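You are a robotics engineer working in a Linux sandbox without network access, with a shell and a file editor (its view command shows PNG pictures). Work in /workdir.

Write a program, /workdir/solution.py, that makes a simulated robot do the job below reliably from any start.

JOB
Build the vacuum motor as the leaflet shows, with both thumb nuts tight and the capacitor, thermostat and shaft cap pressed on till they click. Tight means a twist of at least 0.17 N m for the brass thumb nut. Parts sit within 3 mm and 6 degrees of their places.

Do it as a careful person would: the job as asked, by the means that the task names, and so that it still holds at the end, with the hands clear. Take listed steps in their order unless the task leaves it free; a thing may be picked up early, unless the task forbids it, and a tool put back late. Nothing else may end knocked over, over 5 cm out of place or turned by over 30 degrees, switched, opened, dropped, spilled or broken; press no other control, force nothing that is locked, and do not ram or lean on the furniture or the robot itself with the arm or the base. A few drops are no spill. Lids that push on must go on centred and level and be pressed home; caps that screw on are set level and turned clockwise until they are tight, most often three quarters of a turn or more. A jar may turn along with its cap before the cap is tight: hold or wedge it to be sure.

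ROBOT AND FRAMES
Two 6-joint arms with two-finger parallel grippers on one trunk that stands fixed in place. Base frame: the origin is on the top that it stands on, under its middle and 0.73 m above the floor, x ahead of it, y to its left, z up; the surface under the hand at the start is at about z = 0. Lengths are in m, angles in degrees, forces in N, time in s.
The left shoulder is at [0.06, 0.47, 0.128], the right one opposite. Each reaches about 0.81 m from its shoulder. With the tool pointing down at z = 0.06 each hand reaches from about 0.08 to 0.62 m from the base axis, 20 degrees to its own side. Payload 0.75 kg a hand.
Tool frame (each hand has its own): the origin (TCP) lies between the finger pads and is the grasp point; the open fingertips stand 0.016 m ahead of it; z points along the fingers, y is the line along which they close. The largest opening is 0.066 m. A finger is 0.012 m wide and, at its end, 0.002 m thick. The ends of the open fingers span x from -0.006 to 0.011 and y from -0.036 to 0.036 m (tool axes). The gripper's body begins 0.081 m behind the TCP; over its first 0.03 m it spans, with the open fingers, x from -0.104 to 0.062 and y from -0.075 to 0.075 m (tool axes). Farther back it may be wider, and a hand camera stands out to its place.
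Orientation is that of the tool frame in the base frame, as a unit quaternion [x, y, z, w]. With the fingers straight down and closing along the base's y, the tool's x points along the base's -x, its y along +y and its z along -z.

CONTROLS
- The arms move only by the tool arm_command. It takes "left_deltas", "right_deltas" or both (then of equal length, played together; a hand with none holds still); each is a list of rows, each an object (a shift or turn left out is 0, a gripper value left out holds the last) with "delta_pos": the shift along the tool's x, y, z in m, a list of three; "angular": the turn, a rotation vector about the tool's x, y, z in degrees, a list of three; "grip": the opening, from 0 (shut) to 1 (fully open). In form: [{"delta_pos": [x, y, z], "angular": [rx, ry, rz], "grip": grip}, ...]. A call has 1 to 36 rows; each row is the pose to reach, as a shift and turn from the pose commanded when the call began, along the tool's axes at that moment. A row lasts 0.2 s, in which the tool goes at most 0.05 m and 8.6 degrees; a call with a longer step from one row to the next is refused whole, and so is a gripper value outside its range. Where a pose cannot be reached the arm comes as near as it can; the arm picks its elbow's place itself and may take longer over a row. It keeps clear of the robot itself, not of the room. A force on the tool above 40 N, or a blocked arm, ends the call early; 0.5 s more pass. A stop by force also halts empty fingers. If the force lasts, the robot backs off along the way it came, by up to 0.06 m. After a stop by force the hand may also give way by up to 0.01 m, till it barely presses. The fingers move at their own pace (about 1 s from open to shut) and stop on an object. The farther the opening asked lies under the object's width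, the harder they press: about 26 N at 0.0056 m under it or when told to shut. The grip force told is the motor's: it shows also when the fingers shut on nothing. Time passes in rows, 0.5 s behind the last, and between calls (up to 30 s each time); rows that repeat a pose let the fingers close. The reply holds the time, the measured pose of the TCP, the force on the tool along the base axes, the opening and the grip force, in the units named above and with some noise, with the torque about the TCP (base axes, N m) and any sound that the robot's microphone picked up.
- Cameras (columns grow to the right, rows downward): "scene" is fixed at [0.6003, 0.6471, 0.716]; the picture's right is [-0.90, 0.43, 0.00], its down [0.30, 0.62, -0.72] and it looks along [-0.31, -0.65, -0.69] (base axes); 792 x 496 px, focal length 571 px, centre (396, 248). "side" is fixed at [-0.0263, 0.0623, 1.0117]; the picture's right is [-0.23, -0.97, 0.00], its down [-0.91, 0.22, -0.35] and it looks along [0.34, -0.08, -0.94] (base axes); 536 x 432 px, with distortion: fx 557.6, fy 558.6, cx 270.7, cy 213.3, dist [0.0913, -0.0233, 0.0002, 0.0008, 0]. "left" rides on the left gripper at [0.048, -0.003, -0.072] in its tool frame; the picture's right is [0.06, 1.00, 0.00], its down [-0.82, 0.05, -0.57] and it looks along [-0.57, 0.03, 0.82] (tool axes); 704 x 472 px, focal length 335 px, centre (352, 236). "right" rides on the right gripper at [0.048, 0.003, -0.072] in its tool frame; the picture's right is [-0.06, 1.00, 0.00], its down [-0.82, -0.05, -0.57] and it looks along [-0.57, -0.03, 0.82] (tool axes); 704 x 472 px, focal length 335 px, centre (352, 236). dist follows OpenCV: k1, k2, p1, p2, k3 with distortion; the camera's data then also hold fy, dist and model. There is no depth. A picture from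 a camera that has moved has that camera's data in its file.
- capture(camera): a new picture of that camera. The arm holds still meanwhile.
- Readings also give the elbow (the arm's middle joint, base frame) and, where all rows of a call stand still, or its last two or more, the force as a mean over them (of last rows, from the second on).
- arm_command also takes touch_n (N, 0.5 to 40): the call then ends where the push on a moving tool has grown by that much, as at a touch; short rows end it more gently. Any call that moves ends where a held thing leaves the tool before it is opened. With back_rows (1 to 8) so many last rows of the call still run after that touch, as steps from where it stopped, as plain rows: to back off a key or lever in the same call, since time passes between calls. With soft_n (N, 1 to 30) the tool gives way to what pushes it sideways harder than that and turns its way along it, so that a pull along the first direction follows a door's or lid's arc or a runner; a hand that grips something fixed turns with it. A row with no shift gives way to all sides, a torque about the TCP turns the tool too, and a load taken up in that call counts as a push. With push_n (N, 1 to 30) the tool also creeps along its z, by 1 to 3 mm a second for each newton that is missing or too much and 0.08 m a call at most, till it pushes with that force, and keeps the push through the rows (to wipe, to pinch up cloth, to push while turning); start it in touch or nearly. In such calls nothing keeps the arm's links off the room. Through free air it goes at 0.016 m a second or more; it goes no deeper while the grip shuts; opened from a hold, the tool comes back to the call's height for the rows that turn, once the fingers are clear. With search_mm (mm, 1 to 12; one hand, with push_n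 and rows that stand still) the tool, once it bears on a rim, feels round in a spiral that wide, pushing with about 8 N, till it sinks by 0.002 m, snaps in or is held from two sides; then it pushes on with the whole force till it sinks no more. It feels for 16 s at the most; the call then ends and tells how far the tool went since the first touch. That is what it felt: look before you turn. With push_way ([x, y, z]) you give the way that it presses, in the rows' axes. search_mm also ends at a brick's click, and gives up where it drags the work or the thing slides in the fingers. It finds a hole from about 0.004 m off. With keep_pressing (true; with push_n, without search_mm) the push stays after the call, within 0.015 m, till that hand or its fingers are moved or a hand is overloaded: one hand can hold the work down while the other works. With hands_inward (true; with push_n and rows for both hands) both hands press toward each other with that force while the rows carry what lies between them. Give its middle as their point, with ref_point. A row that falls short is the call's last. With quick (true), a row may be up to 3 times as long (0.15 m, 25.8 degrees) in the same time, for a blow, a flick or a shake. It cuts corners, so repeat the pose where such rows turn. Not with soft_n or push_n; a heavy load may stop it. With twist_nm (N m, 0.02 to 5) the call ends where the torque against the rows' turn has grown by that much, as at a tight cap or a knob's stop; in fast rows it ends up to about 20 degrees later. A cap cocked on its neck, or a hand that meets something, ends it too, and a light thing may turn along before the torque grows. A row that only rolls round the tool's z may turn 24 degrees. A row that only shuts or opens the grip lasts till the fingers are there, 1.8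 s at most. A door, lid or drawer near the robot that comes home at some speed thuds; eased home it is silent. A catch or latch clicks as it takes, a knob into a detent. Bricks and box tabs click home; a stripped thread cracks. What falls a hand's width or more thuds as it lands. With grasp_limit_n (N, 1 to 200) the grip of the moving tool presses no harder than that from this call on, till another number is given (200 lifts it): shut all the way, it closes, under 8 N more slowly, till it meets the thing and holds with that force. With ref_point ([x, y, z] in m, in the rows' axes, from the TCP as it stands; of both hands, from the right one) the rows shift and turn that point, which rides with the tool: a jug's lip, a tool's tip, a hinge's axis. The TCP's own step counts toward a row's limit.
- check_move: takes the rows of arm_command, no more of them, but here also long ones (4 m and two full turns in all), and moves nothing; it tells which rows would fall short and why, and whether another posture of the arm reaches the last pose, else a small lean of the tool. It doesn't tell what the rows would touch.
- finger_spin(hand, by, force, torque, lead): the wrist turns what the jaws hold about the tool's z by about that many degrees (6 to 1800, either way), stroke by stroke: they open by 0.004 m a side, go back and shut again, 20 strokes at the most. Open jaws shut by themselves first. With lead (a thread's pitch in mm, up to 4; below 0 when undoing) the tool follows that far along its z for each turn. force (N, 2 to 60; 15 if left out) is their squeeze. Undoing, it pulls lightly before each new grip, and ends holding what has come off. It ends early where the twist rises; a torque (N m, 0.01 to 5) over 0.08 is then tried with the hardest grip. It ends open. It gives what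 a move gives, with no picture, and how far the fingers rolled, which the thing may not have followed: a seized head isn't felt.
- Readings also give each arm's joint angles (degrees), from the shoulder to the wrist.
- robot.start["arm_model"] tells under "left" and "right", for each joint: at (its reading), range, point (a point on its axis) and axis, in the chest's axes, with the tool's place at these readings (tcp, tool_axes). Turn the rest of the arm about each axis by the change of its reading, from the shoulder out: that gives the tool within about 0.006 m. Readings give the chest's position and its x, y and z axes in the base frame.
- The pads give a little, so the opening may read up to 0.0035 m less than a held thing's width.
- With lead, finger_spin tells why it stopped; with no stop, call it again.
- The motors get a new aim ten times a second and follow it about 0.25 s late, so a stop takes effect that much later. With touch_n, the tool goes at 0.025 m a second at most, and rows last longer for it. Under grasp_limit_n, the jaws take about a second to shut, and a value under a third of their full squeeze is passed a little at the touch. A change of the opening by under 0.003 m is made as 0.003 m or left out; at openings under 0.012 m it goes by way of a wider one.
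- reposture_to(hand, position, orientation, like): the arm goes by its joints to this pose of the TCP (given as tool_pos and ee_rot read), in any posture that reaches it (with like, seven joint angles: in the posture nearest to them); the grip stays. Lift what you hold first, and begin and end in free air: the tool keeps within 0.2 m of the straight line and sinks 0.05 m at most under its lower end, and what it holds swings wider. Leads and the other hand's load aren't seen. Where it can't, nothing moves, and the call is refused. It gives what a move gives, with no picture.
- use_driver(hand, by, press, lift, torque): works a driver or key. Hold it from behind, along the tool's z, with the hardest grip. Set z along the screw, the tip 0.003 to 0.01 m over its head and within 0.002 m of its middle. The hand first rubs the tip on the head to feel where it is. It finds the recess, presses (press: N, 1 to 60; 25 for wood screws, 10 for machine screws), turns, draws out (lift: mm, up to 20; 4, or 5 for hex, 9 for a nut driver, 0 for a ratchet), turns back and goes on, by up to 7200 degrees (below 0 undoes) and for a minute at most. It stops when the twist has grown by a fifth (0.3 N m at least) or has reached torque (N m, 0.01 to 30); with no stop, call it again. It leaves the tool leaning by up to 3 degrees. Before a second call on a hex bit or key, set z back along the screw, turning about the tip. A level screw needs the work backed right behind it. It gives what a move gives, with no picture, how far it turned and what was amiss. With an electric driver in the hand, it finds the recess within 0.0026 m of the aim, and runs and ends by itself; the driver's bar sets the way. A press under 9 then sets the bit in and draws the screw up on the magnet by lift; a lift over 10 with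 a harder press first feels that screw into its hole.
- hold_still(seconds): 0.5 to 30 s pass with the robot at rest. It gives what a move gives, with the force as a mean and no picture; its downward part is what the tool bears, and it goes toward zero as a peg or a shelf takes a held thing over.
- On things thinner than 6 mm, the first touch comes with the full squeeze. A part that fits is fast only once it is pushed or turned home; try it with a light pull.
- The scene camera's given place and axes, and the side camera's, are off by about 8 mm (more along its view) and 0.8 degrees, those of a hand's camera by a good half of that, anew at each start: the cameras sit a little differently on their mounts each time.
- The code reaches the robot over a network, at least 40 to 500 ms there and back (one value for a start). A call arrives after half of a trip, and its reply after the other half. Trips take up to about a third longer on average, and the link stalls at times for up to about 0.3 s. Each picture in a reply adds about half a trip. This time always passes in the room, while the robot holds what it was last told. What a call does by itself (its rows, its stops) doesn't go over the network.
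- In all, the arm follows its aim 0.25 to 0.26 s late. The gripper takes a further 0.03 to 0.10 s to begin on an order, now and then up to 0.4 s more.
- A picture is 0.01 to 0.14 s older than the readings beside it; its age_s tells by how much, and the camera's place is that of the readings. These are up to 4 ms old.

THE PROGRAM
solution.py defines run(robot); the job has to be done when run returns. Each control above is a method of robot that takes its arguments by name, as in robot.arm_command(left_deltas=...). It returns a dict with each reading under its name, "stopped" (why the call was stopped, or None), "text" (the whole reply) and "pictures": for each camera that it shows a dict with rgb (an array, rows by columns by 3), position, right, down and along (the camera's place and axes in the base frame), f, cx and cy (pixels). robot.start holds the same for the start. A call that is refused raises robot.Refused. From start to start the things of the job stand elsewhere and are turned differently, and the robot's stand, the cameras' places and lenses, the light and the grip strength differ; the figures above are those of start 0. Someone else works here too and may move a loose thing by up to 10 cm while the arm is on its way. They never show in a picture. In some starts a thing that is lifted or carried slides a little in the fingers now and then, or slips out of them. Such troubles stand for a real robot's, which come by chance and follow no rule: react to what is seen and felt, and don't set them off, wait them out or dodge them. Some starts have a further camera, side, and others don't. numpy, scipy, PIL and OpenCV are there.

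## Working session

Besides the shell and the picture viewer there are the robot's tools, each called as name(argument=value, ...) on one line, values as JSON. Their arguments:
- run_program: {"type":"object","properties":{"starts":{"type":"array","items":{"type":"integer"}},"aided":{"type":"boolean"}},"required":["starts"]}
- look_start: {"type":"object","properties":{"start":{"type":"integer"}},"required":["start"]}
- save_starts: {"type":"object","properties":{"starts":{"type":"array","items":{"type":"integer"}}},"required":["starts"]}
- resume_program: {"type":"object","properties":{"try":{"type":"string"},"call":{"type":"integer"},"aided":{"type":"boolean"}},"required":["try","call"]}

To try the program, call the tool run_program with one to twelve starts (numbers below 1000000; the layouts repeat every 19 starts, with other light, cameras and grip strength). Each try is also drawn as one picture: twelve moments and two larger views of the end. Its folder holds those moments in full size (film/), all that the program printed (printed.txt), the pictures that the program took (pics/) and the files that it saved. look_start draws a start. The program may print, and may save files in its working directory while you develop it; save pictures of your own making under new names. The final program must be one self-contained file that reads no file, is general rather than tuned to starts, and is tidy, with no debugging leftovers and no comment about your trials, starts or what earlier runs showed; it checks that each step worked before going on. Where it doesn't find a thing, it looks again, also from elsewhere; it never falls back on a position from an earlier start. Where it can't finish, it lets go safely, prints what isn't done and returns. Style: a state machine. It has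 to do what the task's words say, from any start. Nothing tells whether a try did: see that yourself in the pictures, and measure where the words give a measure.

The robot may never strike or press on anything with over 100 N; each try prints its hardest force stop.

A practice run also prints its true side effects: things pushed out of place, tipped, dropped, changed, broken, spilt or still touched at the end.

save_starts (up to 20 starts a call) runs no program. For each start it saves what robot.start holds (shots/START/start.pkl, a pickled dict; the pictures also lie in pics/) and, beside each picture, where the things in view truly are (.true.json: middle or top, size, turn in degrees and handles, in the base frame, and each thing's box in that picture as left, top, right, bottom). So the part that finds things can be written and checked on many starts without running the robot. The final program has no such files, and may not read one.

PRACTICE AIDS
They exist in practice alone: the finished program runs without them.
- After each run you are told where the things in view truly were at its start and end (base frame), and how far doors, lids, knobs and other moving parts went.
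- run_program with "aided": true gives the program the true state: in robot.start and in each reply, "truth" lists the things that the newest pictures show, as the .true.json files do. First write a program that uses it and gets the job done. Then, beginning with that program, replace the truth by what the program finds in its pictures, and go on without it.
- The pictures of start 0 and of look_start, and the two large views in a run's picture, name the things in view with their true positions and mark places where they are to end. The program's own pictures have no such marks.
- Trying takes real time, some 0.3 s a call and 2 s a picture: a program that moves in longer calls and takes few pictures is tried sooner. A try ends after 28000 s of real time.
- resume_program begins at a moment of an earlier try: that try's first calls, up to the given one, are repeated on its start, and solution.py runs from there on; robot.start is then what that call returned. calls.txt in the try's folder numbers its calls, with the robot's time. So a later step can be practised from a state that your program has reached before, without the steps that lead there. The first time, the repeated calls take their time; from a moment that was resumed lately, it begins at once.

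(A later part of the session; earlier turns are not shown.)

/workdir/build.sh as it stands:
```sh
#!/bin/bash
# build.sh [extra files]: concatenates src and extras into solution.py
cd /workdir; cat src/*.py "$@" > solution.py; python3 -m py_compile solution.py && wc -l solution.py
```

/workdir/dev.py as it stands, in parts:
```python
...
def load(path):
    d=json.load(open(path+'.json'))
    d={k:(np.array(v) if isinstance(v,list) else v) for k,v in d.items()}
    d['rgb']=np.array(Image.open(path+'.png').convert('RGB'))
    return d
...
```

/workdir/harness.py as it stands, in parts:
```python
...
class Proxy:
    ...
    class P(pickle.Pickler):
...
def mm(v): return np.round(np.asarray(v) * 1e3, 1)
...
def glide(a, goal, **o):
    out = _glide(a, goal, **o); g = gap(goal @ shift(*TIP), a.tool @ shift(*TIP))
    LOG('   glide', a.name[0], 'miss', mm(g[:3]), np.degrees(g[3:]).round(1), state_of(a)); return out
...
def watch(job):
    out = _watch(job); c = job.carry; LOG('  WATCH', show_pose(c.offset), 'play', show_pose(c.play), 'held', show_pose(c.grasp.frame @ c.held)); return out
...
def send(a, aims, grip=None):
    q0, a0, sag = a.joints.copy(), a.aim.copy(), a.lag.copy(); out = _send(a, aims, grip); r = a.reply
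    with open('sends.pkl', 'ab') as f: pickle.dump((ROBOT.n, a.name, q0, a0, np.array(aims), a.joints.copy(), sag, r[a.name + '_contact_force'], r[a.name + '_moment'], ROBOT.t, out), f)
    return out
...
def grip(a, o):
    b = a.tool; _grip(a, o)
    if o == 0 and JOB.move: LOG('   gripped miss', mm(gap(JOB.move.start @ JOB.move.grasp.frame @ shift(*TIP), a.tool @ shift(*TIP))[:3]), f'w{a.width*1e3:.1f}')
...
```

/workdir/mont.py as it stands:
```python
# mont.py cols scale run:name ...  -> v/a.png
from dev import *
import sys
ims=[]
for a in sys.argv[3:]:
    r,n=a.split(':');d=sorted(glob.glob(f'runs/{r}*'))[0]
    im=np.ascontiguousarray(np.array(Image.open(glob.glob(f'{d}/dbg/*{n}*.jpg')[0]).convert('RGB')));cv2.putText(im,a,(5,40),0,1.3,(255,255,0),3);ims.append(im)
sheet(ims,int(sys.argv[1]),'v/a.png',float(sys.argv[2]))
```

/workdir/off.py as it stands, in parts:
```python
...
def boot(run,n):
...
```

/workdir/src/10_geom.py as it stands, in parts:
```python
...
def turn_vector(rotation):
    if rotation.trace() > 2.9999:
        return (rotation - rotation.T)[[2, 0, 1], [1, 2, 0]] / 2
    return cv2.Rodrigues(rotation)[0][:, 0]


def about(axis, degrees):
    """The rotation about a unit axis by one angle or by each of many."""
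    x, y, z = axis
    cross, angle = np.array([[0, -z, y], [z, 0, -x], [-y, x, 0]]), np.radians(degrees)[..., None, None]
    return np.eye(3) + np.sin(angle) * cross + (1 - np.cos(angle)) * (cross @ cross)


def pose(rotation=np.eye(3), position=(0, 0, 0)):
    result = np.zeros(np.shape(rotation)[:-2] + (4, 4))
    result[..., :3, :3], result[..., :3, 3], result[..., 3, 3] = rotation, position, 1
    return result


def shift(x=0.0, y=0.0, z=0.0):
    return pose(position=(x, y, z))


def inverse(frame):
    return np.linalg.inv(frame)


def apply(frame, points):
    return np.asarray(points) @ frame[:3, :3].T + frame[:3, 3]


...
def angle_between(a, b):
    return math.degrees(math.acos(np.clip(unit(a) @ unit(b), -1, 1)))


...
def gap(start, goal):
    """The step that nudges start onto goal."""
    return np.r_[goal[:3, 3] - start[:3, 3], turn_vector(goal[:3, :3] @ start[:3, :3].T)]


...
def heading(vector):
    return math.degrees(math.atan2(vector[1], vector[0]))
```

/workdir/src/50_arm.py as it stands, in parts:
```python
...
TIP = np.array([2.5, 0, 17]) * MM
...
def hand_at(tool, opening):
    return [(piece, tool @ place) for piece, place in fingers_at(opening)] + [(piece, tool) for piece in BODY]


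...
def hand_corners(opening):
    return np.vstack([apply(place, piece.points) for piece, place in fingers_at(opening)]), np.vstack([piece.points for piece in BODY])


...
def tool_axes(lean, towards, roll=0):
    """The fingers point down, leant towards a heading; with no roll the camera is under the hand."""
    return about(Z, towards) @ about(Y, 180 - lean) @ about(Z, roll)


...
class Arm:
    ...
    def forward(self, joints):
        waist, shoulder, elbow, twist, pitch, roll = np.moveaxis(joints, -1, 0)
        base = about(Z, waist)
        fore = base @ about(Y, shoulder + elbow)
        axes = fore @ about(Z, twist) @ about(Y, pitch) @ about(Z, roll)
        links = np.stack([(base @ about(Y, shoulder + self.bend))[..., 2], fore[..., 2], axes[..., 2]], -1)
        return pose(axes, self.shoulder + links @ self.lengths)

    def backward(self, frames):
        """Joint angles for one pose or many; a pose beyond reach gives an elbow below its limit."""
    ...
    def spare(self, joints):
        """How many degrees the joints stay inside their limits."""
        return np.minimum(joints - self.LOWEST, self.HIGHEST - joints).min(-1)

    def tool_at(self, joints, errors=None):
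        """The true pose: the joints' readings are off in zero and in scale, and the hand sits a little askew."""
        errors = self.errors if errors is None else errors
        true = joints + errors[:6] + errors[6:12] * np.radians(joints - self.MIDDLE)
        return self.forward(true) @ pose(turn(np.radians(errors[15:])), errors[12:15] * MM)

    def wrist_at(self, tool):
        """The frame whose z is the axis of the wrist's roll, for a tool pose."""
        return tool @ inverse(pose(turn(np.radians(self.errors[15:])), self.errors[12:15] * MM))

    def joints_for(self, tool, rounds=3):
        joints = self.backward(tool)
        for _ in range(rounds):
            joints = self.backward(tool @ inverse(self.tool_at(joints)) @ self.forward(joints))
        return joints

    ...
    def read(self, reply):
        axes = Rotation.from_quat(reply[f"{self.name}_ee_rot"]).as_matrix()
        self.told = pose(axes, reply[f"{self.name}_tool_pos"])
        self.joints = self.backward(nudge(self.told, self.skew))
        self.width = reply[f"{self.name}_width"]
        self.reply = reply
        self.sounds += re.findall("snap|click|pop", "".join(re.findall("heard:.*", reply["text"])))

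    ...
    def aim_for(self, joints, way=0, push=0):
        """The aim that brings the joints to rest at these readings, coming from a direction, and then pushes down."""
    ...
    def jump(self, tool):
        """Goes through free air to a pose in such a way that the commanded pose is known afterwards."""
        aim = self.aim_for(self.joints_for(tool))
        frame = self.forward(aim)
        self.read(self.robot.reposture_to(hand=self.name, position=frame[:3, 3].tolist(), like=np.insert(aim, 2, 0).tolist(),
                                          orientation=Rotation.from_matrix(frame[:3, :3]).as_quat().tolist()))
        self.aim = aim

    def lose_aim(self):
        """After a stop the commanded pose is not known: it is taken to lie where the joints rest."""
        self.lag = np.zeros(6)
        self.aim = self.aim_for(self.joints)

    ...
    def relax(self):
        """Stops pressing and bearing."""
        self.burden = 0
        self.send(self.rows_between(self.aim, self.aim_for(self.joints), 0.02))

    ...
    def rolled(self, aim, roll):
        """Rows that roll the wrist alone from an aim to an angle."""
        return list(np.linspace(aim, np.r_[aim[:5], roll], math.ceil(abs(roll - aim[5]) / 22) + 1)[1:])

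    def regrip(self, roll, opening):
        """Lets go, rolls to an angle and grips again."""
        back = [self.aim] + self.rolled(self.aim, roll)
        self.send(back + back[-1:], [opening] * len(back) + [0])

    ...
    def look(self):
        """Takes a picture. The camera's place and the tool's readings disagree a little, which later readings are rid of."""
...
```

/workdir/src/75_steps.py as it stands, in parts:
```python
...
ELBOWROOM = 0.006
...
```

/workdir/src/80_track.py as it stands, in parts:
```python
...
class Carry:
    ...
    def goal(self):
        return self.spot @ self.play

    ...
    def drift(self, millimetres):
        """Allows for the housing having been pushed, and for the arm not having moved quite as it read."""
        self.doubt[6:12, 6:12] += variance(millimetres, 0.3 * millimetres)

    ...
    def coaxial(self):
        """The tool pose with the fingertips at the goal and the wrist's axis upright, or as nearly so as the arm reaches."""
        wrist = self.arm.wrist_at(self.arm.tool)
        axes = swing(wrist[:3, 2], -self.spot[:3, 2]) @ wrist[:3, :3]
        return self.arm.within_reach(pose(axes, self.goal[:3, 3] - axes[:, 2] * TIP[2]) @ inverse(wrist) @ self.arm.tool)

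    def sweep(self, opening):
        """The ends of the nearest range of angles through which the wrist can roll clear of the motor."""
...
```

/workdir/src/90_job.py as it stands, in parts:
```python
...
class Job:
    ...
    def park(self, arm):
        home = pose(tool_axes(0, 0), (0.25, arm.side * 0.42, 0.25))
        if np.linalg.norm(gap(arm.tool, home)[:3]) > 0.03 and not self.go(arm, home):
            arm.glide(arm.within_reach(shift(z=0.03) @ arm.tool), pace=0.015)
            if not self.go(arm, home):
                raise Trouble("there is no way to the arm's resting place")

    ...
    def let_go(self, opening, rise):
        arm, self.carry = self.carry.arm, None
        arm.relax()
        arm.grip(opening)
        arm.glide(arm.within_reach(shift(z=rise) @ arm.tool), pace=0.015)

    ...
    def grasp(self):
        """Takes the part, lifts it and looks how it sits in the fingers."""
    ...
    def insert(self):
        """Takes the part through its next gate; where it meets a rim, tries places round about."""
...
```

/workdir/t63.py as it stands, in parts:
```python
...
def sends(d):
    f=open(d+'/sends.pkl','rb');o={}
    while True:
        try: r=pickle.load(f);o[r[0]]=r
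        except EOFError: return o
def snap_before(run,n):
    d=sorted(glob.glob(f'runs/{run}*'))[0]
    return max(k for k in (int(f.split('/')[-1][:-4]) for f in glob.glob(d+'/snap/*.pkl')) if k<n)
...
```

```bash
cd /workdir && cat > exp.py <<'E'
def PREP(job):
    c, a = job.carry, job.carry.arm
    def yaw():
        r = ROBOT.capture(camera=a.name); t = r.get('truth') or []
        if isinstance(t, dict): t = t.get('things') or [x for v in t.values() for x in (v if isinstance(v, list) else v.get('things', []))]
        return [(x['name'][:5], x['yaw'], x['centre'][2]) for x in t if 'housing' in x['name'] or 'nut' in x['name'] and x['centre'][2] > .1]
    def centre(z):
        a.relax(); a.grip(c.grasp.width + ELBOWROOM)
        for k in range(4):
            c.drift(1); c.watch(a.look()); tool = shift(z=z) @ c.coaxial(); miss = gap(a.tool @ shift(*TIP), tool @ shift(*TIP))
            if k == 3 or np.linalg.norm(miss[:2]) < .0012 and abs(miss[2]) < .0015: break
            a.glide(tool, pace=.003); a.relax()
        s = c.sweep(c.grasp.width + ELBOWROOM); print('z', z, 'miss', mm(miss[:3]), 'sweep', s, yaw()); return s
    def state(): return f"{a.twist*100:.0f}/{a.aim[5]-a.joints[5]:.1f}/{a.width*1e3:.1f}/{a.reply[a.name+'_finger_force']:.0f}"
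    def odd(r): return [l for l in r['text'].split('\n') if not re.match(r't:|left_|right_|chest |(left|right) joints allow', l)], r['stopped']
    try:
        for z in (.004, 0, -.004, -.008):
            s = centre(z); a.regrip(np.mean(s) - 15, c.grasp.width + ELBOWROOM); out = []
            for k in range(14):
                rows = a.rolled(a.aim, a.aim[5] + 2.2); a.send(rows * 2); out.append(state())
            print(' ', *out, yaw())
        for z in (0, -.006):
            s = centre(z)
            for k in range(2):
                a.regrip(np.mean(s) - 20, c.grasp.width + ELBOWROOM); rows = a.rolled(a.aim, a.aim[5] + 43); a.send(rows + rows[-1:]); print('  fast', state(), yaw())
        for nm in (.15, .2, .25):
            s = centre(-.003); a.regrip(np.mean(s) - 20, c.grasp.width + ELBOWROOM); q = a.joints[5]
            r = ROBOT.arm_command(**{a.name + '_deltas': [{'angular': [0, 0, 2 * k]} for k in range(1, 19)]}, twist_nm=nm); a.read(r)
            print('  twist_nm', nm, odd(r), f'{a.joints[5]-q:.1f}', state(), yaw()); a.lose_aim(); a.grip(.028); a.jump(a.tool)
        s = centre(-.003); a.regrip(np.mean(s) - 20, c.grasp.width + ELBOWROOM)
        r = ROBOT.finger_spin(hand=a.name, by=40, force=60, torque=0.2); a.read(r); print('spin', odd(r), state(), yaw()); a.lose_aim()
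    except Exception: print(traceback.format_exc()[-500:])
    job.released = True; job.let_go(.032, .05); job.park(a); a = job.arms[0]; job.park(a); a.jump(a.tool)
    rng, data = np.random.default_rng(0), []
    while len(data) < 500:
        ang, rad = rng.uniform(-100, 10), rng.uniform(.11, .2)
        p = a.shoulder * [1, 1, 0] + rad * about(Z, ang)[:, 0] + Z * rng.choice([.02, .03, .05, .08, .11])
        t = pose(tool_axes(rng.uniform(0, 50), ang + 180 + rng.uniform(-70, 70), rng.uniform(-180, 180)), p)
        if min(a.spare(a.backward(shift(z=h) @ t)) for h in (0, .06, .12)) < 3: continue
        back, g, rows = inverse(a.forward(a.aim)), float(rng.choice([.3, 1])), []
        for h in (.12, .06, 0):
            st = back @ shift(z=h) @ t; rows.append({'delta_pos': st[:3, 3].tolist(), 'angular': np.degrees(turn_vector(st[:3, :3])).tolist(), 'grip': g})
        try: text = ROBOT._r.check_move(left_deltas=rows)['text']
        except ROBOT.Refused as e: text = 'REFUSED ' + str(e)
        data.append((t, g, text))
    pickle.dump(data, open('keepout.pkl', 'wb'))
    raise KeyboardInterrupt
E
./build.sh harness.py exp.py; echo "042_start24 771" > resume.txt
```

```text
2497 solution.py
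```

resume_program(try="042_start24", call=771, aided=true)

```text
start 24: the program ran to its end; ended at 1558 s after 717 calls; force stops 0; side effects: none; picture: runs/043_start24/film.png
truly, at the start (base frame, m): motor housing middle [0.27, 0.04, 0.092], turned -90.0 degrees; ball bearing middle [0.348, 0.397, 0.018], turned -162.0 degrees; ball bearing middle [0.171, -0.108, 0.018], turned -121.0 degrees; long steel spacer middle [0.209, 0.418, 0.028], turned -21.0 degrees; short nylon spacer middle [0.243, 0.143, 0.022], turned 88.0 degrees; long steel spacer middle [0.129, 0.279, 0.016], turned -130.0 degrees; short nylon spacer middle [0.213, -0.124, 0.022], turned 20.0 degrees; field coil middle [0.31, 0.315, 0.03], turned -90.0 degrees; armature middle [0.4, 0.076, 0.031], turned -160.0 degrees; brush plate middle [0.41, 0.255, 0.029], turned -90.0 degrees; carbon brush middle [0.435, -0.028, 0.021], turned 99.0 degrees; carbon brush middle [0.314, -0.128, 0.021], turned -176.0 degrees; end bracket middle [0.406, -0.16, 0.019], turned 141.0 degrees; cooling fan middle [0.427, -0.273, 0.024], turned -43.0 degrees; brass thumb nut middle [0.226, -0.187, 0.023], turned 35.0 degrees; brass thumb nut middle [0.363, -0.25, 0.023], turned -10.0 degrees
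truly, at the end (base frame, m): motor housing middle [0.271, 0.038, 0.092], turned -91.0 degrees; ball bearing middle [0.348, 0.397, 0.018], turned -163.0 degrees; ball bearing middle [0.271, 0.038, 0.062], turned -46.0 degrees; short nylon spacer middle [0.272, 0.077, 0.142], turned 50.0 degrees; long steel spacer middle [0.272, 0.076, 0.072], turned -14.0 degrees; short nylon spacer middle [0.269, 0.001, 0.142], turned 11.0 degrees; field coil middle [0.271, 0.038, 0.099], turned -92.0 degrees; armature middle [0.271, 0.038, 0.124], turned -45.0 degrees; brush plate middle [0.27, 0.039, 0.127], turned -91.0 degrees; carbon brush middle [0.302, 0.038, 0.142], turned -91.0 degrees; carbon brush middle [0.238, 0.04, 0.142], turned 88.0 degrees; end bracket middle [0.271, 0.039, 0.159], turned 88.0 degrees; cooling fan middle [0.427, -0.273, 0.024], turned -43.0 degrees; brass thumb nut middle [0.272, 0.076, 0.169], turned 71.0 degrees; brass thumb nut middle [0.363, -0.25, 0.023], turned -10.0 degrees; red shaft cap middle [0.193, -0.331, 0.02], turned 81.0 degrees
3/26 21/1.2/20.3/26 22/1.3/20.5/26 23/1.5/20.3/26 25/1.7/20.6/27 30/1.7/20.6/26 22/1.4/20.6/26 24/1.5/20.8/26 [('motor', -91.0, 0.092), ('brass', 76.0, 0.169)]
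z -0.008 miss [ 0.1  0.6 -0.2] sweep (np.int64(-26), np.int64(77)) [('motor', -91.0, 0.092), ('brass', 76.0, 0.169)]
  16/1.2/21.0/26 17/0.8/21.0/26 8/0.6/20.8/26 9/0.5/20.6/26 9/0.3/20.6/26 6/0.1/20.3/26 12/0.9/20.3/26 17/1.1/20.3/26 27/1.6/20.3/26 36/1.8/20.5/26 27/2.1/20.5/26 22/1.5/20.6/26 24/2.1/20.6/26 25/1.8/20.8/26 [('motor', -91.0, 0.092), ('brass', 74.0, 0.169)]
z 0 miss [0.3 0.1 3.9] sweep (np.int64(-29), np.int64(83)) [('motor', -91.0, 0.092), ('brass', 74.0, 0.169)]
  fast 12/1.1/20.2/26 [('motor', -91.0, 0.092), ('brass', 74.0, 0.169)]
  fast 13/0.8/20.2/26 [('motor', -91.0, 0.092), ('brass', 74.0, 0.169)]
z -0.006 miss [ 0.5  0.  -1.2] sweep (np.int64(-26), np.int64(80)) [('motor', -91.0, 0.092), ('brass', 73.0, 0.169)]
  fast 12/0.7/20.2/26 [('motor', -91.0, 0.092), ('brass', 73.0, 0.169)]
  fast 15/0.7/20.3/26 [('motor', -91.0, 0.092), ('brass', 73.0, 0.169)]
z -0.003 miss [-0.7 -0.2 -0.6] sweep (np.int64(-29), np.int64(86)) [('motor', -91.0, 0.092), ('brass', 73.0, 0.169)]
  twist_nm 0.15 (['stopped in row 12 (left hand): the torque grew by the amount asked; the commanded pose is now the measured one'], 'stopped in row 12 (left hand): the torque grew by the amount asked; the commanded pose is now the measured one') 20.3 -4/-20.7/20.3/26 [('motor', -91.0, 0.092), ('brass', 73.0, 0.169)]
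z -0.003 miss [ 0.2 -0.4 -0.6] sweep (np.int64(-29), np.int64(83)) [('motor', -91.0, 0.092), ('brass', 73.0, 0.169)]
  twist_nm 0.2 (['stopped in row 14 (left hand): the torque grew by the amount asked; the commanded pose is now the measured one'], 'stopped in row 14 (left hand): the torque grew by the amount asked; the commanded pose is now the measured one') 23.9 -4/-24.4/20.3/26 [('motor', -91.0, 0.092), ('brass', 73.0, 0.169)]
z -0.003 miss [ 0.2  0.6 -1. ] sweep (np.int64(-29), np.int64(83)) [('motor', -91.0, 0.092), ('brass', 73.0, 0.169)]
  twist_nm 0.25 ([], None) 34.5 23/-34.7/20.8/26 [('motor', -91.0, 0.092), ('brass', 72.0, 0.169)]
z -0.003 miss [0.9 0.8 1.4] sweep (np.int64(-29), np.int64(80)) [('motor', -91.0, 0.092), ('brass', 72.0, 0.169)]
spin (['fingers rolled: 28.0', 'strokes: 2', 'stopped: the twist at the wrist rose to the torque asked for'], 'the twist at the wrist rose to the torque asked for') -3/-34.1/33.4/0 [('motor', -91.0, 0.092), ('brass', 71.0, 0.169)]
calls 988 t 1519.8
```

```bash
cd /workdir; cat runs/043_start24/printed.txt | head -8 | cut -c1-420; python3 -c "
import pickle,collections,re
d=pickle.load(open('runs/043_start24/keepout.pkl','rb'))
print(len(d))
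c=collections.Counter(re.sub(r'[0-9.]+','#',t[2])[:260] for t in d)
for k,v in c.most_common(8): print(v,k)
"
```

```text
z 0.004 miss [-0.1 -0.1  0.3] sweep (np.int64(-35), np.int64(89)) [('motor', -90.0, 0.092), ('brass', 84.0, 0.169)]
  8/0.2/20.6/26 3/0.3/20.3/26 16/0.9/20.3/26 22/1.0/20.3/26 31/1.6/20.5/25 31/1.8/20.5/26 29/1.7/20.3/26 25/1.9/20.5/26 28/1.7/20.6/26 24/1.7/20.6/26 26/1.4/20.8/26 2/0.4/20.5/26 7/0.7/20.3/26 12/0.6/20.2/26 [('motor', -90.0, 0.092), ('brass', 80.0, 0.169)]
z 0 miss [-0.7 -0.6 -0.9] sweep (np.int64(-32), np.int64(89)) [('motor', -90.0, 0.092), ('brass', 80.0, 0.169)]
  2/0.4/20.5/26 8/0.4/20.3/26 14/0.6/20.3/26 15/1.0/20.3/25 19/1.1/20.3/26 18/1.6/20.3/26 24/1.7/20.5/26 26/1.6/20.6/26 23/1.7/20.6/26 28/1.4/20.6/26 23/1.5/20.8/25 7/0.9/20.6/26 6/0.3/20.5/26 10/0.7/20.3/26 [('motor', -91.0, 0.092), ('brass', 78.0, 0.169)]
z -0.004 miss [1.3 1.  0.7] sweep (np.int64(-29), np.int64(77)) [('motor', -91.0, 0.092), ('brass', 78.0, 0.169)]
  16/0.9/21.0/26 12/0.7/21.0/26 9/0.4/20.8/26 6/0.5/20.6/26 6/0.3/20.5/26 12/0.8/20.3/26 14/0.8/20.3/26 21/1.2/20.3/26 22/1.3/20.5/26 23/1.5/20.3/26 25/1.7/20.6/27 30/1.7/20.6/26 22/1.4/20.6/26 24/1.5/20.8/26 [('motor', -91.0, 0.092), ('brass', 76.0, 0.169)]
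z -0.008 miss [ 0.1  0.6 -0.2] sweep (np.int64(-26), np.int64(77)) [('motor', -91.0, 0.092), ('brass', 76.0, 0.169)]
  16/1.2/21.0/26 17/0.8/21.0/26 8/0.6/20.8/26 9/0.5/20.6/26 9/0.3/20.6/26 6/0.1/20.3/26 12/0.9/20.3/26 17/1.1/20.3/26 27/1.6/20.3/26 36/1.8/20.5/26 27/2.1/20.5/26 22/1.5/20.6/26 24/2.1/20.6/26 25/1.8/20.8/26 [('motor', -91.0, 0.092), ('brass', 74.0, 0.169)]
500
309 every row is in reach
44 left hand would fall short: row # (row #: the arm would meet the robot's body; short by # m and # degrees; no clear posture reaches the last pose from here)
41 left hand would fall short: row #, # (row #: the arm would meet the robot's body; short by # m and # degrees; no clear posture reaches the last pose from here)
33 left hand would fall short: row #, #, # (row #: joint # at its end (# is at the shoulder); short by # m and # degrees; another posture of the arm reaches the last pose)
15 left hand would fall short: row # (row #: the arm would meet the robot's body; short by # m and # degrees; no clear posture reaches the last pose from here; it does with the tool turned by [#, #, -#] degrees about the base axes)
11 left hand would fall short: row #, #, # (row #: joint # at its end (# is at the shoulder); short by # m and # degrees; no clear posture reaches the last pose from here)
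9 left hand would fall short: row # (row #: the arm would meet the robot's body; short by # m and # degrees; no clear posture reaches the last pose from here; it does with the tool turned by [#, #, #] degrees about the base axes)
9 left hand would fall short: row # (row #: the arm would meet the robot's body; short by # m and # degrees; no clear posture reaches the last pose from here; it does with the tool turned by [-#, #, #] degrees about the base axes)
```

```bash
cd /workdir && grep -v " fit " runs/042_start29/log.txt | awk '$1+0>=690 && $1+0<=900' | sed 's/  */ /g;s/\[ /[/g' | grep -v "SCREW\|PLAN\|APPROACH\|CHOOSE" | sed 's/ off \[[^]]*\] \[[^]]*\]//; s/ M\[[^]]*\]//' | cut -c1-150 | head -90
```

```text
691 1191s glide r miss [0.5 1.2 0.6] [-0.1 -0. 0.3] F[-0.8, 1.0, -7.2] w35.7 
691 1191s move left lean 5 (0, 17, 90, 22) cost 1.1 goal
697 1204s seen thumb nut q1.57 lead 0.71 n0 at [196.5 -48.4 18.8] moved [-0.2 -1.4 -3.3] 1deg tilt 1 
697 1204s GRASP thumb nut cpu214 10:51 159MB
698 1207s glide l miss [0.6 -1.4 -1. ] [0.1 -0.3 -0.1] F[1.0, -2.3, 4.0] w35.7 
699 1209s glide l miss [1.3 -1.2 -0.7] [0.1 -0.3 -0.1] F[-0.1, -1.2, 4.1] w35.7 
700 1210s glide l miss [-0.1 -0. -2.1] [-0.1 -0. -0.1] F[0.3, -5.2, 3.2] w35.7 
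702 1212s gripped miss [0. -0.8 -1.8] w20.8
703 1214s glide l miss [-0.2 0.1 -1.4] [-0.1 0.2 -0.2] F[0.4, -1.1, -6.5] w20.8 
704 1214s CHECK held [-0.7 -0. 3.9] [-0.1 2. 0. ] w20.8 
704 1214s BRING thumb nut cpu215 10:51 159MB
708 1228s INSERT thumb nut cpu215 10:52 159MB
710 1228s CHECK held [-0.8 -0. 3.9] [-0.2 2.3 0. ] w20.8 
710 1228s WATCH [0.5 0.3 18.5] [-0.3 -0.2 0.2] play [-0. 0.6 -0.1] [0. -0. -0.4] held [-0.9 -0. 4.2] [-0.2 2.2 0. ]
711 1232s glide l miss [-0. -1.4 0.6] [-0.4 -0.1 0. ] F[0.1, -1.5, 4.6] w20.8 
713 1232s CHECK held [-0.9 -0. 4.2] [-0.4 2.3 0. ] w20.8 
713 1232s WATCH [1.4 -0.5 11. ] [-0.2 -0.4 0.2] play [-0.1 0.6 -0.1] [0. -0. -0.3] held [-1. -0. 4.3] [-0.4 2.2 0. ]
714 1235s glide l miss [0.2 -0.9 1.7] [-0.3 0. -0. ] F[1.6, -2.0, 4.5] w20.8 
715 1236s glide l miss [0.5 -0.2 -2.3] [-0.1 -0.1 -0. ] F[0.0, 2.1, 2.0] w20.8 
715 1236s LOWER thumb nut cpu219 10:52 163MB
716 1238s glide l miss [-0.3 0.2 0.5] [0.1 0.1 0.1] F[-1.2, 1.5, 9.9] w20.8 
716 1238s CENTRE thumb nut cpu219 10:52 163MB
720 1242s glide l miss [-0.4 -1.2 -0.6] [-0.2 0.2 -0. ] F[-8.0, 10.8, -5.6] w27.8 
728 1257s stroke sw112 336 tips[0.4 -0.5 -1.3] w20.8 tw 8 6 6
728 1257s CENTRE thumb nut cpu220 10:52 163MB
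737 1275s stroke sw112 672 tips[0.7 0.1 -0.8] w20.8 tw 5 6 5
737 1275s CENTRE thumb nut cpu221 10:53 163MB
746 1292s stroke sw115 1017 tips[0.6 -0. -0.5] w20.8 tw 2 3 4
746 1292s CENTRE thumb nut cpu222 10:53 163MB
755 1309s stroke sw115 1362 tips[0.7 -0.2 0.4] w20.5 tw 6 8 5
755 1309s CENTRE thumb nut cpu222 10:54 163MB
769 1330s stroke sw118 1716 tips[0.8 0.1 0.9] w20.5 tw 3 1 4 5 2 6 1 -1
769 1330s CENTRE thumb nut cpu223 10:54 163MB
793 1359s stroke sw118 2070 tips[0.9 0.5 1.6] w20.8 tw 3 5 6 4 2 3 3 3 5 5 6 6 3 5 4 5 3 6
793 1359s CENTRE thumb nut cpu224 10:55 163MB
810 1386s stroke sw118 2236 tips[-0.1 0.6 2.6] w20.5 tw 3 4 9 17 21 1 21 26 13 2 29 28
810 1386s RELEASE thumb nut cpu224 10:56 163MB
813 1390s glide l miss [-0.6 -0.5 -0.9] [-0.1 -0.3 0.1] F[-6.0, 11.4, -7.3] w28.5 
813 1390s INSPECT thumb nut cpu224 10:56 163MB
814 1390s SHOWS l True 0.68 shown 1.00 [0.7 0. -0.5] [-0.4 -0.2 -0. ]
815 1390s SHOWS r True 0.69 shown 1.00 [-0.1 0.6 -0.1] [-0.4 -0. -0. ]
815 1390s TICK_OFF thumb nut cpu225 10:56 163MB
815 1390s move right lean 10 (0, 17, 90, 22) cost 1.3 goal
820 1399s seen thumb nut q1.52 lead 0.77 n0 at [408. -292.6 21.2] moved [0.2 0.5 -0.5] 1deg tilt 1 
820 1399s GRASP thumb nut cpu227 10:56 159MB
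821 1402s glide r miss [-0. -0.6 -1.3] [-0.2 0.3 0.1] F[0.5, 0.6, 4.0] w35.7 
822 1403s glide r miss [-1. 0.8 0.1] [0.1 0.2 0.1] F[0.6, 0.2, 4.2] w35.7 
823 1404s glide r miss [-0.5 -1. -0.2] [-0.4 0.1 -0.2] F[1.5, 0.1, 5.0] w35.7 
825 1406s gripped miss [-0.3 -1.4 0.1] w21.0
826 1408s glide r miss [-0.5 -0.1 0.2] [-0.2 0.1 -0.3] F[0.4, 1.4, -7.6] w21.0 
827 1408s CHECK held [0.9 0.1 0.5] [0.4 0.2 -0. ] w21.0 
827 1408s BRING thumb nut cpu227 10:56 159MB
830 1418s INSERT thumb nut cpu227 10:56 159MB
832 1418s CHECK held [1. 0.1 0.4] [0.5 0.2 -0. ] w21.0 
832 1418s WATCH [0.1 -0. 20. ] [0.5 -0.4 0.1] play [-0.1 -0.4 -0.1] [0. -0. 0.2] held [0.8 0.1 0.8] [0.5 0.1 0. ]
833 1421s glide r miss [0.5 0.3 2.6] [0.4 0.1 0. ] F[9.5, 20.1, 6.1] w20.8 
835 1421s CHECK held [0.8 0.1 0.7] [0.6 0.1 -0. ] w20.8 
835 1421s WATCH [0.3 0. 12.4] [0.2 -0.2 0.1] play [-0.1 -0.4 -0.1] [0. -0. 0.2] held [0.7 0.1 0.8] [0.7 0.1 -0. ]
836 1424s glide r miss [0.1 -0.1 -0.3] [0.1 -0.2 0. ] F[10.9, 21.2, 6.7] w20.8 
837 1426s glide r miss [0.1 0.4 -0.1] [0.1 0.2 0.1] F[9.7, 19.9, 6.3] w20.8 
837 1426s LOWER thumb nut cpu231 10:57 159MB
838 1427s glide r miss [0.2 -0.3 2.2] [0.3 -0.1 -0.3] F[10.8, 19.3, 7.6] w20.8 
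838 1427s CENTRE thumb nut cpu231 10:57 159MB
842 1431s glide r miss [0.7 -0.5 -1.1] [0.1 0.1 -0. ] F[-9.2, -18.1, -7.1] w27.8 
845 1434s glide r miss [-0. 0.9 -1. ] [-0.2 0.1 -0.1] F[-8.0, -16.6, -6.0] w27.8 
848 1437s glide r miss [0.1 0.9 -1.2] [0.2 -0.1 0.1] F[10.3, 22.0, 5.3] w27.8 
851 1441s glide r miss [-0.6 0.3 -4.3] [-0.8 0.2 -0.1] F[-7.7, -16.8, -6.6] w27.8 
859 1455s ! arm_command None ['heard: thud']
859 1455s TROUBLE the nut is not between the fingers
859 1455s RECOVER thumb nut cpu233 10:57 159MB
862 1459s glide r miss [-0.9 0.4 4.9] [0.6 -0.1 0.2] F[7.7, 18.9, 6.1] w30.0 
867 1470s SEARCH thumb nut cpu234 10:58 159MB
899 1506s move right lean -140 (0, 17, 90, 22) cost 4.7 [257. -108. 23.]
```

```bash
cd /workdir && cat > t65.py <<'E'
from t63 import *
run='042_start29'
m,job,d=boot(run,859);S=sends(d);c=job.carry;a=c.arm
print('sweep',job.sweep,'housing',m.mm(job.scene.housing[:3,3]),'goal',m.mm(c.goal[:3,3]))
for n in range(838,860):
    if n in S:
        _,name,q0,a0,aims,q,lag,F,M,t,out=S[n]
        w=m.inverse(c.goal)@a.wrist_at(a.tool_at(q))@m.shift(z=.017)
        print(n,'q',q,'aim-q',aims[-1]-q,'tips',m.mm(w[:3,3]),'ax',np.degrees(w[:2,2]),'M',M[2])
E
python3 t65.py; python3 mont.py 3 0.6 042_start29:0841_r 042_start29:0847_r 042_start29:0853_r
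```

```text
sweep (np.int64(-80), np.int64(26)) housing [292.3  62.2  12. ] goal [292.6  25.2 169.7]
838 q [64.2 33.2 48.7  0.8 87.1  3.2] aim-q [ 0.3 -1.9 -0.2 -0.2 -0.1 -0.2] tips [ 2.7 -1.3  6. ] ax [10.3 -0.2] M 0.06
839 q [64.2 33.1 48.8  0.8 87.   3.2] aim-q [ 0.  -1.2 -0.6 -0.   0.  -0. ] tips [ 2.6 -1.4  6. ] ax [10.3 -0.2] M -0.03
840 q [64.2 33.1 48.4  1.  87.3  3.2] aim-q [ 0.  -1.2 -0.3 -0.3 -0.2 -0.1] tips [ 2.5 -0.6  7.5] ax [10.3  0.1] M -0.01
842 q [ 63.5  45.6  27.1   2.3 105.5   2.7] aim-q [-0.1  0.3 -2.3  0.1  1.1 -0.2] tips [-1.  -1.8 -1.9] ax [1.  0.7] M -0.05
843 q [ 63.5  45.6  25.9   2.2 106.3   2.5] aim-q [ 0.1 -1.1  0.   0.  -0.4  0.1] tips [-1.4 -2.8  3.7] ax [1.4 0.6] M 0.04
845 q [ 63.9  47.5  23.4   2.  107.6   3. ] aim-q [ 0.3 -1.2  0.5 -0.3 -0.5  0. ] tips [ 0.3  0.3 -1.9] ax [0.7 0.3] M 0.02
846 q [ 63.8  48.3  22.3   2.  108.3   3.1] aim-q [ 0.1 -2.4  0.8 -0.1 -0.8 -0.1] tips [ 0.5 -0.  -4.4] ax [0.3 0.3] M 0.01
848 q [ 63.8  46.3  25.7   2.  106.    2.9] aim-q [-0.1 -2.3 -0.4 -0.   0.3 -0.1] tips [ 0.6 -0.4 -2.1] ax [1.2 0.3] M -0.04
849 q [ 63.8  45.7  25.9   1.9 105.8   2.9] aim-q [ 0.  -0.9 -0.7 -0.   0.4 -0.1] tips [ 0.7 -0.5  2.7] ax [1.8 0.4] M 0.0
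851 q [ 64.   47.7  23.7   1.6 107.6   3.1] aim-q [ 0.1 -1.8  1.6 -0.  -1.1 -0.1] tips [-0.4  0.5 -5.4] ax [ 0.2 -0.1] M 0.04
852 q [ 64.1  47.8  23.8   1.6 107.5   3.1] aim-q [-0.1 -2.1  0.1  0.  -0.2 -0.1] tips [ 0.   0.8 -6.5] ax [ 0.2 -0.1] M -0.05
854 q [ 63.5  47.4  24.9   1.8 107.1 -78.8] aim-q [ 0.5 -1.7 -1.  -0.1  0.2 -1.2] tips [-0.8 -4.3 -8.5] ax [-0.2  0. ] M -0.13
855 q [ 64.   47.   23.6   1.6 107.7  25.7] aim-q [ 0.  -1.3  0.4 -0.  -0.4  0.3] tips [-0.9  0.1  2.4] ax [1. 0.] M 0.09
856 q [ 63.5  47.2  24.5   1.7 107.6 -78.9] aim-q [ 0.5 -1.5 -0.6 -0.  -0.3 -1.1] tips [-1.8 -4.6 -4.7] ax [-0.1 -0. ] M -0.17
857 q [ 63.6  47.   23.5   1.7 107.7 -60. ] aim-q [ 0.4 -1.4  0.5 -0.1 -0.4  0.3] tips [-0.5 -3.4  2. ] ax [1.  0.1] M -0.03
858 q [ 63.8  47.1  23.6   1.6 107.4  25.7] aim-q [ 0.2 -1.4  0.4 -0.  -0.1  0.3] tips [ 0.4 -1.9  1.3] ax [1.2 0. ] M 0.03
859 q [ 63.7  47.   24.1   1.6 107.5 -79.7] aim-q [ 0.3 -1.3 -0.2 -0.  -0.2 -0.3] tips [-1.  -2.8 -0.5] ax [0.6 0. ] M -0.01
```

```bash
cd /workdir && python3 - <<'E'
import json,glob,numpy as np
for s in range(19):
    f=glob.glob(f'shots/{s}/pics/*scene.true.json')
    if not f: print(s,'none');continue
    d=json.load(open(f[0]));h=[t for t in (d if isinstance(d,list) else d['things']) if 'housing' in t['name']][0]
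    c=np.array(h['centre'][:2]);y=np.radians(h['yaw']);u=np.array([np.cos(y),np.sin(y)])
    print(s,c,h['yaw'],[[int(1e3*np.linalg.norm(c+k*.038*u-[.06,sy*.47])) for sy in (1,-1)] for k in (-1,1)])
E
python3 - <<'E'
import pickle,re,numpy as np,sys
sys.path.insert(0,'/workdir')
from off import *
m,job,d=boot('042_start24',771)
data=pickle.load(open('/workdir/runs/043_start24/keepout.pkl','rb'))
a=job.arms[0];S=a.shoulder*[1,1,0]
rows=[]
for t,g,text in data:
    if 'joint' in text or 'REFUSED' in text: continue
    bad="robot's body" in text
    rows.append((t,g,bad,text))
print(len(rows),sum(r[2] for r in rows))
def boxd(P,hx,hy,top):
    q=np.c_[abs(P[:,0]-S[0])-hx,abs(P[:,1]-S[1])-hy,P[:,2]-top];return (np.linalg.norm(np.maximum(q,0),axis=1)+np.minimum(q.max(1),0)).min()
def cyld(P,r,top):
    q=np.c_[np.linalg.norm(P[:,:2]-S[:2],axis=1)-r,P[:,2]-top];return (np.linalg.norm(np.maximum(q,0),axis=1)+np.minimum(q.max(1),0)).min()
bad=np.array([r[2] for r in rows])
def score(v):
    ths=np.sort(v);e=[((v<th)!=bad).sum() for th in ths];k=np.argmin(e);return e[k],round(ths[k]*1e3),round(v[bad].max()*1e3),round(v[~bad].min()*1e3)
for name,f in dict(tcp=lambda t,g:t[None,:3,3],hand=lambda t,g:np.vstack([m.apply(p,s.cloud) for s,p in m.hand_at(t,g*.066)]),open=lambda t,g:np.vstack([m.apply(p,s.cloud) for s,p in m.hand_at(t,.066)]),axis=lambda t,g:m.apply(t,np.linspace([0,0,0],[0,0,-.2],20))).items():
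    Ps=[f(r[0],r[1]) for r in rows]
    for top in (.02,.05,.08,.12,.2):
        print(name,top,'box',score(np.array([boxd(P,.102,.102,top) for P in Ps])),'box2',score(np.array([boxd(P,.06,.06,top) for P in Ps])),'cyl',score(np.array([cyld(P,.075,top) for P in Ps])))
E
```

```text
0 [ 0.32 -0.01] -90.0 [[512, 561], [579, 495]]
1 [ 0.27 -0.01] -90.0 [[489, 540], [558, 471]]
2 [0.318 0.085] -90.0 [[432, 646], [495, 577]]
3 [0.32 0.09] -90.0 [[429, 652], [492, 583]]
4 [ 0.317 -0.075] -89.0 [[568, 503], [637, 440]]
5 [0.27 0.04] -90.0 [[444, 586], [512, 516]]
6 [0.27 0.09] -90.0 [[401, 633], [467, 562]]
7 [0.27 0.04] -90.0 [[444, 586], [512, 516]]
8 [ 0.32 -0.01] -90.0 [[512, 561], [579, 495]]
9 [0.32 0.09] -90.0 [[429, 652], [492, 583]]
10 [0.298 0.053] -90.0 [[447, 609], [513, 540]]
11 [0.27 0.04] -90.0 [[444, 586], [512, 516]]
12 [ 0.32 -0.01] -90.0 [[512, 561], [579, 495]]
13 [0.27 0.04] -90.0 [[444, 586], [512, 516]]
14 [0.32 0.04] -90.0 [[470, 606], [535, 538]]
15 [ 0.339 -0.004] 139.0 [[586, 537], [514, 551]]
16 [0.364 0.051] -177.0 [[539, 624], [498, 583]]
17 [ 0.32 -0.01] -90.0 [[512, 561], [579, 495]]
18 [0.32 0.09] -90.0 [[429, 652], [492, 583]]
442 133
tcp 0.02 box (np.int64(69), 39, 74, 7) box2 (np.int64(50), 82, 105, 51) cyl (np.int64(49), 83, 100, 56)
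tcp 0.05 box (np.int64(63), 36, 55, 0) box2 (np.int64(50), 77, 98, 41) cyl (np.int64(42), 68, 100, 48)
tcp 0.08 box (np.int64(61), 26, 55, -4) box2 (np.int64(66), 65, 98, 41) cyl (np.int64(55), 68, 100, 48)
tcp 0.12 box (np.int64(81), 22, 55, -6) box2 (np.int64(74), 64, 98, 40) cyl (np.int64(62), 65, 100, 38)
tcp 0.2 box (np.int64(81), 22, 55, -6) box2 (np.int64(74), 64, 98, 40) cyl (np.int64(62), 65, 100, 38)
hand 0.02 box (np.int64(67), 19, 56, -3) box2 (np.int64(46), 59, 79, 35) cyl (np.int64(39), 48, 80, 39)
hand 0.05 box (np.int64(57), 11, 27, -13) box2 (np.int64(36), 50, 66, 30) cyl (np.int64(23), 44, 67, 38)
hand 0.08 box (np.int64(45), 0, 21, -20) box2 (np.int64(42), 41, 60, 25) cyl (np.int64(30), 37, 58, 29)
hand 0.12 box (np.int64(59), -11, 17, -22) box2 (np.int64(55), 34, 59, 10) cyl (np.int64(45), 28, 49, 11)
hand 0.2 box (np.int64(70), -22, 17, -41) box2 (np.int64(78), 21, 59, -17) cyl (np.int64(72), 25, 44, -18)
open 0.02 box (np.int64(73), 20, 56, -5) box2 (np.int64(43), 51, 75, 38) cyl (np.int64(34), 48, 68, 39)
open 0.05 box (np.int64(54), 3, 27, -13) box2 (np.int64(30), 46, 56, 36) cyl (np.int64(15), 40, 48, 37)
open 0.08 box (np.int64(37), 1, 10, -14) box2 (np.int64(37), 36, 52, 22) cyl (np.int64(21), 35, 44, 21)
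open 0.12 box (np.int64(53), -12, 10, -25) box2 (np.int64(52), 24, 52, 7) cyl (np.int64(47), 24, 44, 6)
open 0.2 box (np.int64(72), -21, 10, -44) box2 (np.int64(74), 23, 52, -17) cyl (np.int64(69), 25, 44, -18)
axis 0.02 box (np.int64(69), 39, 74, 7) box2 (np.int64(50), 82, 105, 51) cyl (np.int64(49), 83, 100, 56)
axis 0.05 box (np.int64(63), 36, 55, 0) box2 (np.int64(50), 77, 98, 41) cyl (np.int64(42), 68, 100, 48)
axis 0.08 box (np.int64(61), 26, 55, -4) box2 (np.int64(66), 65, 98, 41) cyl (np.int64(55), 68, 100, 48)
axis 0.12 box (np.int64(81), 22, 55, -6) box2 (np.int64(74), 64, 98, 40) cyl (np.int64(62), 65, 100, 38)
axis 0.2 box (np.int64(81), 22, 55, -6) box2 (np.int64(74), 64, 98, 40) cyl (np.int64(62), 65, 100, 38)
```

```bash
cd /workdir && cat > t66.py <<'E'
import pickle,re,numpy as np,sys,itertools
from off import *
m,job,d=boot('042_start24',771)
data=pickle.load(open('/workdir/runs/043_start24/keepout.pkl','rb'))
a=job.arms[0];S=a.shoulder*[1,1,0]
rows=[(t,g,"robot's body" in text,text) for t,g,text in data if not('joint' in text or 'REFUSED' in text)]
bad=np.array([r[2] for r in rows])
def cyld(P,r,top):
    q=np.stack([np.linalg.norm(P[...,:2]-S[:2],axis=-1)-r,P[...,2]-top],-1);return (np.linalg.norm(np.maximum(q,0),axis=-1)+np.minimum(q.max(-1),0)).min(-1)
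def score(v):
    ths=np.sort(v);e=[((v<th)!=bad).sum() for th in ths];k=np.argmin(e);return int(e[k]),round(ths[k]*1e3),round(v[bad].max()*1e3),round(v[~bad].min()*1e3)
F,B=m.hand_corners(.066)
sets=dict(corners=np.vstack([F,B]),fingers=F,cloud=np.vstack([m.apply(p,s.cloud) for s,p in m.hand_at(np.eye(4),.066)])[::5])
for name,P0 in sets.items():
    P=np.array([m.apply(r[0],P0) for r in rows]);out=[]
    for r,top in itertools.product((0,.03,.06,.075,.09,.105),(.03,.04,.05,.06,.07,.08)): out.append((score(cyld(P,r,top)),r,top))
    print(name,sorted(out)[:4])
P=np.array([m.apply(r[0],sets['corners']) for r in rows]);v=cyld(P,.075,.06)
for k in np.argsort(v):
    if bad[k] and v[k]>.038 or not bad[k] and v[k]<.036:
        t=rows[k][0];p=t[:3,3]-S;print(bad[k],round(v[k]*1e3),'tcp r',round(np.linalg.norm(p[:2])*1e3),'ang',round(m.heading(p)),'z',p[2],'lean',round(m.angle_between(t[:3,2],-m.Z)),re.findall('short by (\S+)',rows[k][3]),a.backward(t).round())
E
python3 t66.py
```

```text
corners [((11, 9, 17, 5), 0.105, 0.08), ((12, 38, 47, 37), 0.075, 0.06), ((13, 22, 32, 21), 0.09, 0.07), ((13, 55, 63, 52), 0.06, 0.05)]
fingers [((11, 9, 17, 5), 0.105, 0.08), ((12, 38, 47, 37), 0.075, 0.06), ((13, 22, 32, 21), 0.09, 0.07), ((13, 55, 63, 52), 0.06, 0.05)]
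cloud [((14, 10, 17, 7), 0.105, 0.08), ((16, 14, 17, 8), 0.105, 0.07), ((16, 29, 32, 24), 0.09, 0.06), ((16, 44, 47, 38), 0.075, 0.06)]
True 38 tcp r 145 ang -39 z 0.08 lean 31 ['0.006'] [-33. -10. 137.  -4.  83. 117.]
True 39 tcp r 152 ang -57 z 0.05 lean 33 ['0.012'] [-73.  -4. 140.  12.  76.  75.]
True 39 tcp r 147 ang -8 z 0.08 lean 22 ['0.016'] [ -24.  -20.  143.   12.   76. -145.]
True 40 tcp r 175 ang -27 z 0.02 lean 4 ['0.027'] [-24. -16. 152.  -3.  47. 108.]
True 40 tcp r 143 ang -56 z 0.08 lean 7 ['0.022'] [-47. -33. 149.  -7.  68. -29.]
True 40 tcp r 151 ang -12 z 0.05 lean 2 ['0.011'] [-13. -28. 153.   1.  57.  29.]
True 42 tcp r 148 ang -38 z 0.05 lean 14 ['0.022'] [-37. -18. 147.  -1.  65.  42.]
True 42 tcp r 143 ang 4 z 0.08 lean 21 ['0.011'] [ -6. -19. 142.   7.  77. -53.]
True 42 tcp r 170 ang -29 z 0.05 lean 2 ['0.006'] [ -30.  -23.  150.    1.   56. -103.]
True 43 tcp r 154 ang -38 z 0.08 lean 4 ['0.018'] [-36. -30. 148.  -2.  66.  94.]
True 44 tcp r 158 ang -33 z 0.02 lean 40 ['0.055'] [-18.   8. 137. -12.  75.  96.]
True 47 tcp r 155 ang -30 z 0.08 lean 1 ['0.009'] [-29. -33. 149.  -1.  64. -59.]/workdir/t66.py:21: SyntaxWarning: invalid escape sequence '\S'
  t=rows[k][0];p=t[:3,3]-S;print(bad[k],round(v[k]*1e3),'tcp r',round(np.linalg.norm(p[:2])*1e3),'ang',round(m.heading(p)),'z',p[2],'lean',round(m.angle_between(t[:3,2],-m.Z)),re.findall('short by (\S+)',rows[k][3]),a.backward(t).round())
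```

```bash
cd /workdir && cat > t67.py <<'E'
from t63 import *
for run,n,row in (('042_start20',152,14),('042_start20',316,13),('042_start32',200,11)):
    m,job,d=boot(run,snap_before(run,n));S=sends(d);a=job.arms[0];mv=job.move
    print(run,n,snap_before(run,n),[l for l in open(d+'/calls.txt') if abs(int(l.split()[0])-n)<4])
    k=max(k for k in S if k<n and S[k][1]=='left');a.joints=S[k][5];a.aim=S[k][4][-1]
    tool=mv.start@mv.grasp.frame;over=m.shift(z=mv.source.rise)@tool
    F,B=m.hand_corners(.066)
    for name,t in (('grasp',tool),('over',over),('now',a.tool)):
        r=a.forward(a.aim_for(a.joints_for(t)));P=m.apply(r,F);Q=m.apply(r,B);rad=lambda P:np.linalg.norm(P[:,:2]-a.shoulder[:2],axis=1)
        print('  ',name,m.mm(t[:3,3]),'cmd',m.mm(r[:3,3]),a.joints_for(t),'fingers',m.mm(rad(P).min()),m.mm(P[rad(P).argmin(),2]),'body',m.mm(rad(Q).min()),m.mm(Q[rad(Q).argmin(),2]))
E
python3 t67.py
```

```text
042_start20 152 148 ['149 296.1 s arm_command\n', '150 296.2 s capture\n', '151 298.4 s arm_command\n', '152 301.8 s arm_command\n', '153 305.3 s arm_command\n', '154 307.9 s arm_command\n', '155 308.7 s reposture_to\n']Traceback (most recent call last):
  File "/workdir/t67.py", line 6, in <module>
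    tool=mv.start@mv.grasp.frame;over=m.shift(z=mv.source.rise)@tool
         ^^^^^^^^
AttributeError: 'NoneType' object has no attribute 'start'
```

```bash
cd /workdir && sed -i 's/a=job.arms\[0\];mv=job.move/a=job.arms[0];job.plan();mv=job.move;print(mv.grasp.lean,mv.grasp.grip)/' t67.py && python3 t67.py | cut -c1-250
```

```text
-140 (0, 19, 0, 20)
042_start20 152 148 ['149 296.1 s arm_command\n', '150 296.2 s capture\n', '151 298.4 s arm_command\n', '152 301.8 s arm_command\n', '153 305.3 s arm_command\n', '154 307.9 s arm_command\n', '155 308.7 s reposture_to\n']
   grasp [175.2 362.2  26.8] cmd [179.2 363.6  21.8] [ -5.5   7.4 144.1 -29.9  71.4 -18.2] fingers 107.3 77.0 body 107.8 89.3
   over [175.2 362.2  71.8] cmd [179.9 363.1  66.8] [ -5.5  -1.9 142.2 -28.8  81.1 -23.9] fingers 108.0 121.9 body 108.3 134.1
   now [174.8 361.  228.7] cmd [180.7 359.6 224.8] [ -5.8 -20.2 124.6 -31.8 112.1 -42.7] fingers 109.9 279.8 body 109.0 291.9
140 (0, 19, 0, 20)
042_start20 316 312 ['313 633.9 s arm_command\n', '314 634.0 s capture\n', '315 635.9 s arm_command\n', '316 639.1 s arm_command\n', '317 642.5 s arm_command\n', '318 647.5 s arm_command\n', '319 648.3 s reposture_to\n']
   grasp [171.8 359.4  30.6] cmd [174.9 360.6  25.6] [ -5.4   5.9 145.2 -31.1  71.7 162.3] fingers 105.8 75.3 body 107.1 84.9
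   over [171.8 359.4  75.6] cmd [175.8 359.9  70.6] [ -5.4  -3.5 143.2 -29.9  81.5 156.2] fingers 106.6 120.2 body 107.6 129.7
   now [173.4 362.9 219.3] cmd [178.9 361.2 215.3] [ -4.4 -20.6 126.9 -32.1 110.6 139.5] fingers 108.1 264.5 body 109.3 273.8
40 (0, 10.5, 90, 26)
042_start32 200 194 ['197 443.8 s arm_command\n', '198 444.1 s capture\n', '199 446.4 s arm_command\n', '200 449.5 s arm_command\n', '201 452.8 s arm_command\n', '202 458.9 s arm_command\n', '203 460.0 s reposture_to\n']
   grasp [262.5 153.2  34.9] cmd [256.3 153.1  36.8] [-39.9   9.8 129.4 -58.9  43.2 113.1] fingers 284.1 79.4 body 254.1 220.3
   over [262.5 153.2  79.9] cmd [257.4 154.2  80.9] [-39.9   3.2 126.8 -50.9  48.1 102. ] fingers 283.8 124.1 body 253.6 266.1
   now [153.8 340.1 211.4] cmd [154.6 348.8 212.7] [-33.1 -24.4 122.5 -14.9 107.2 140.3] fingers 110.0 270.5 body 118.6 289.6
```

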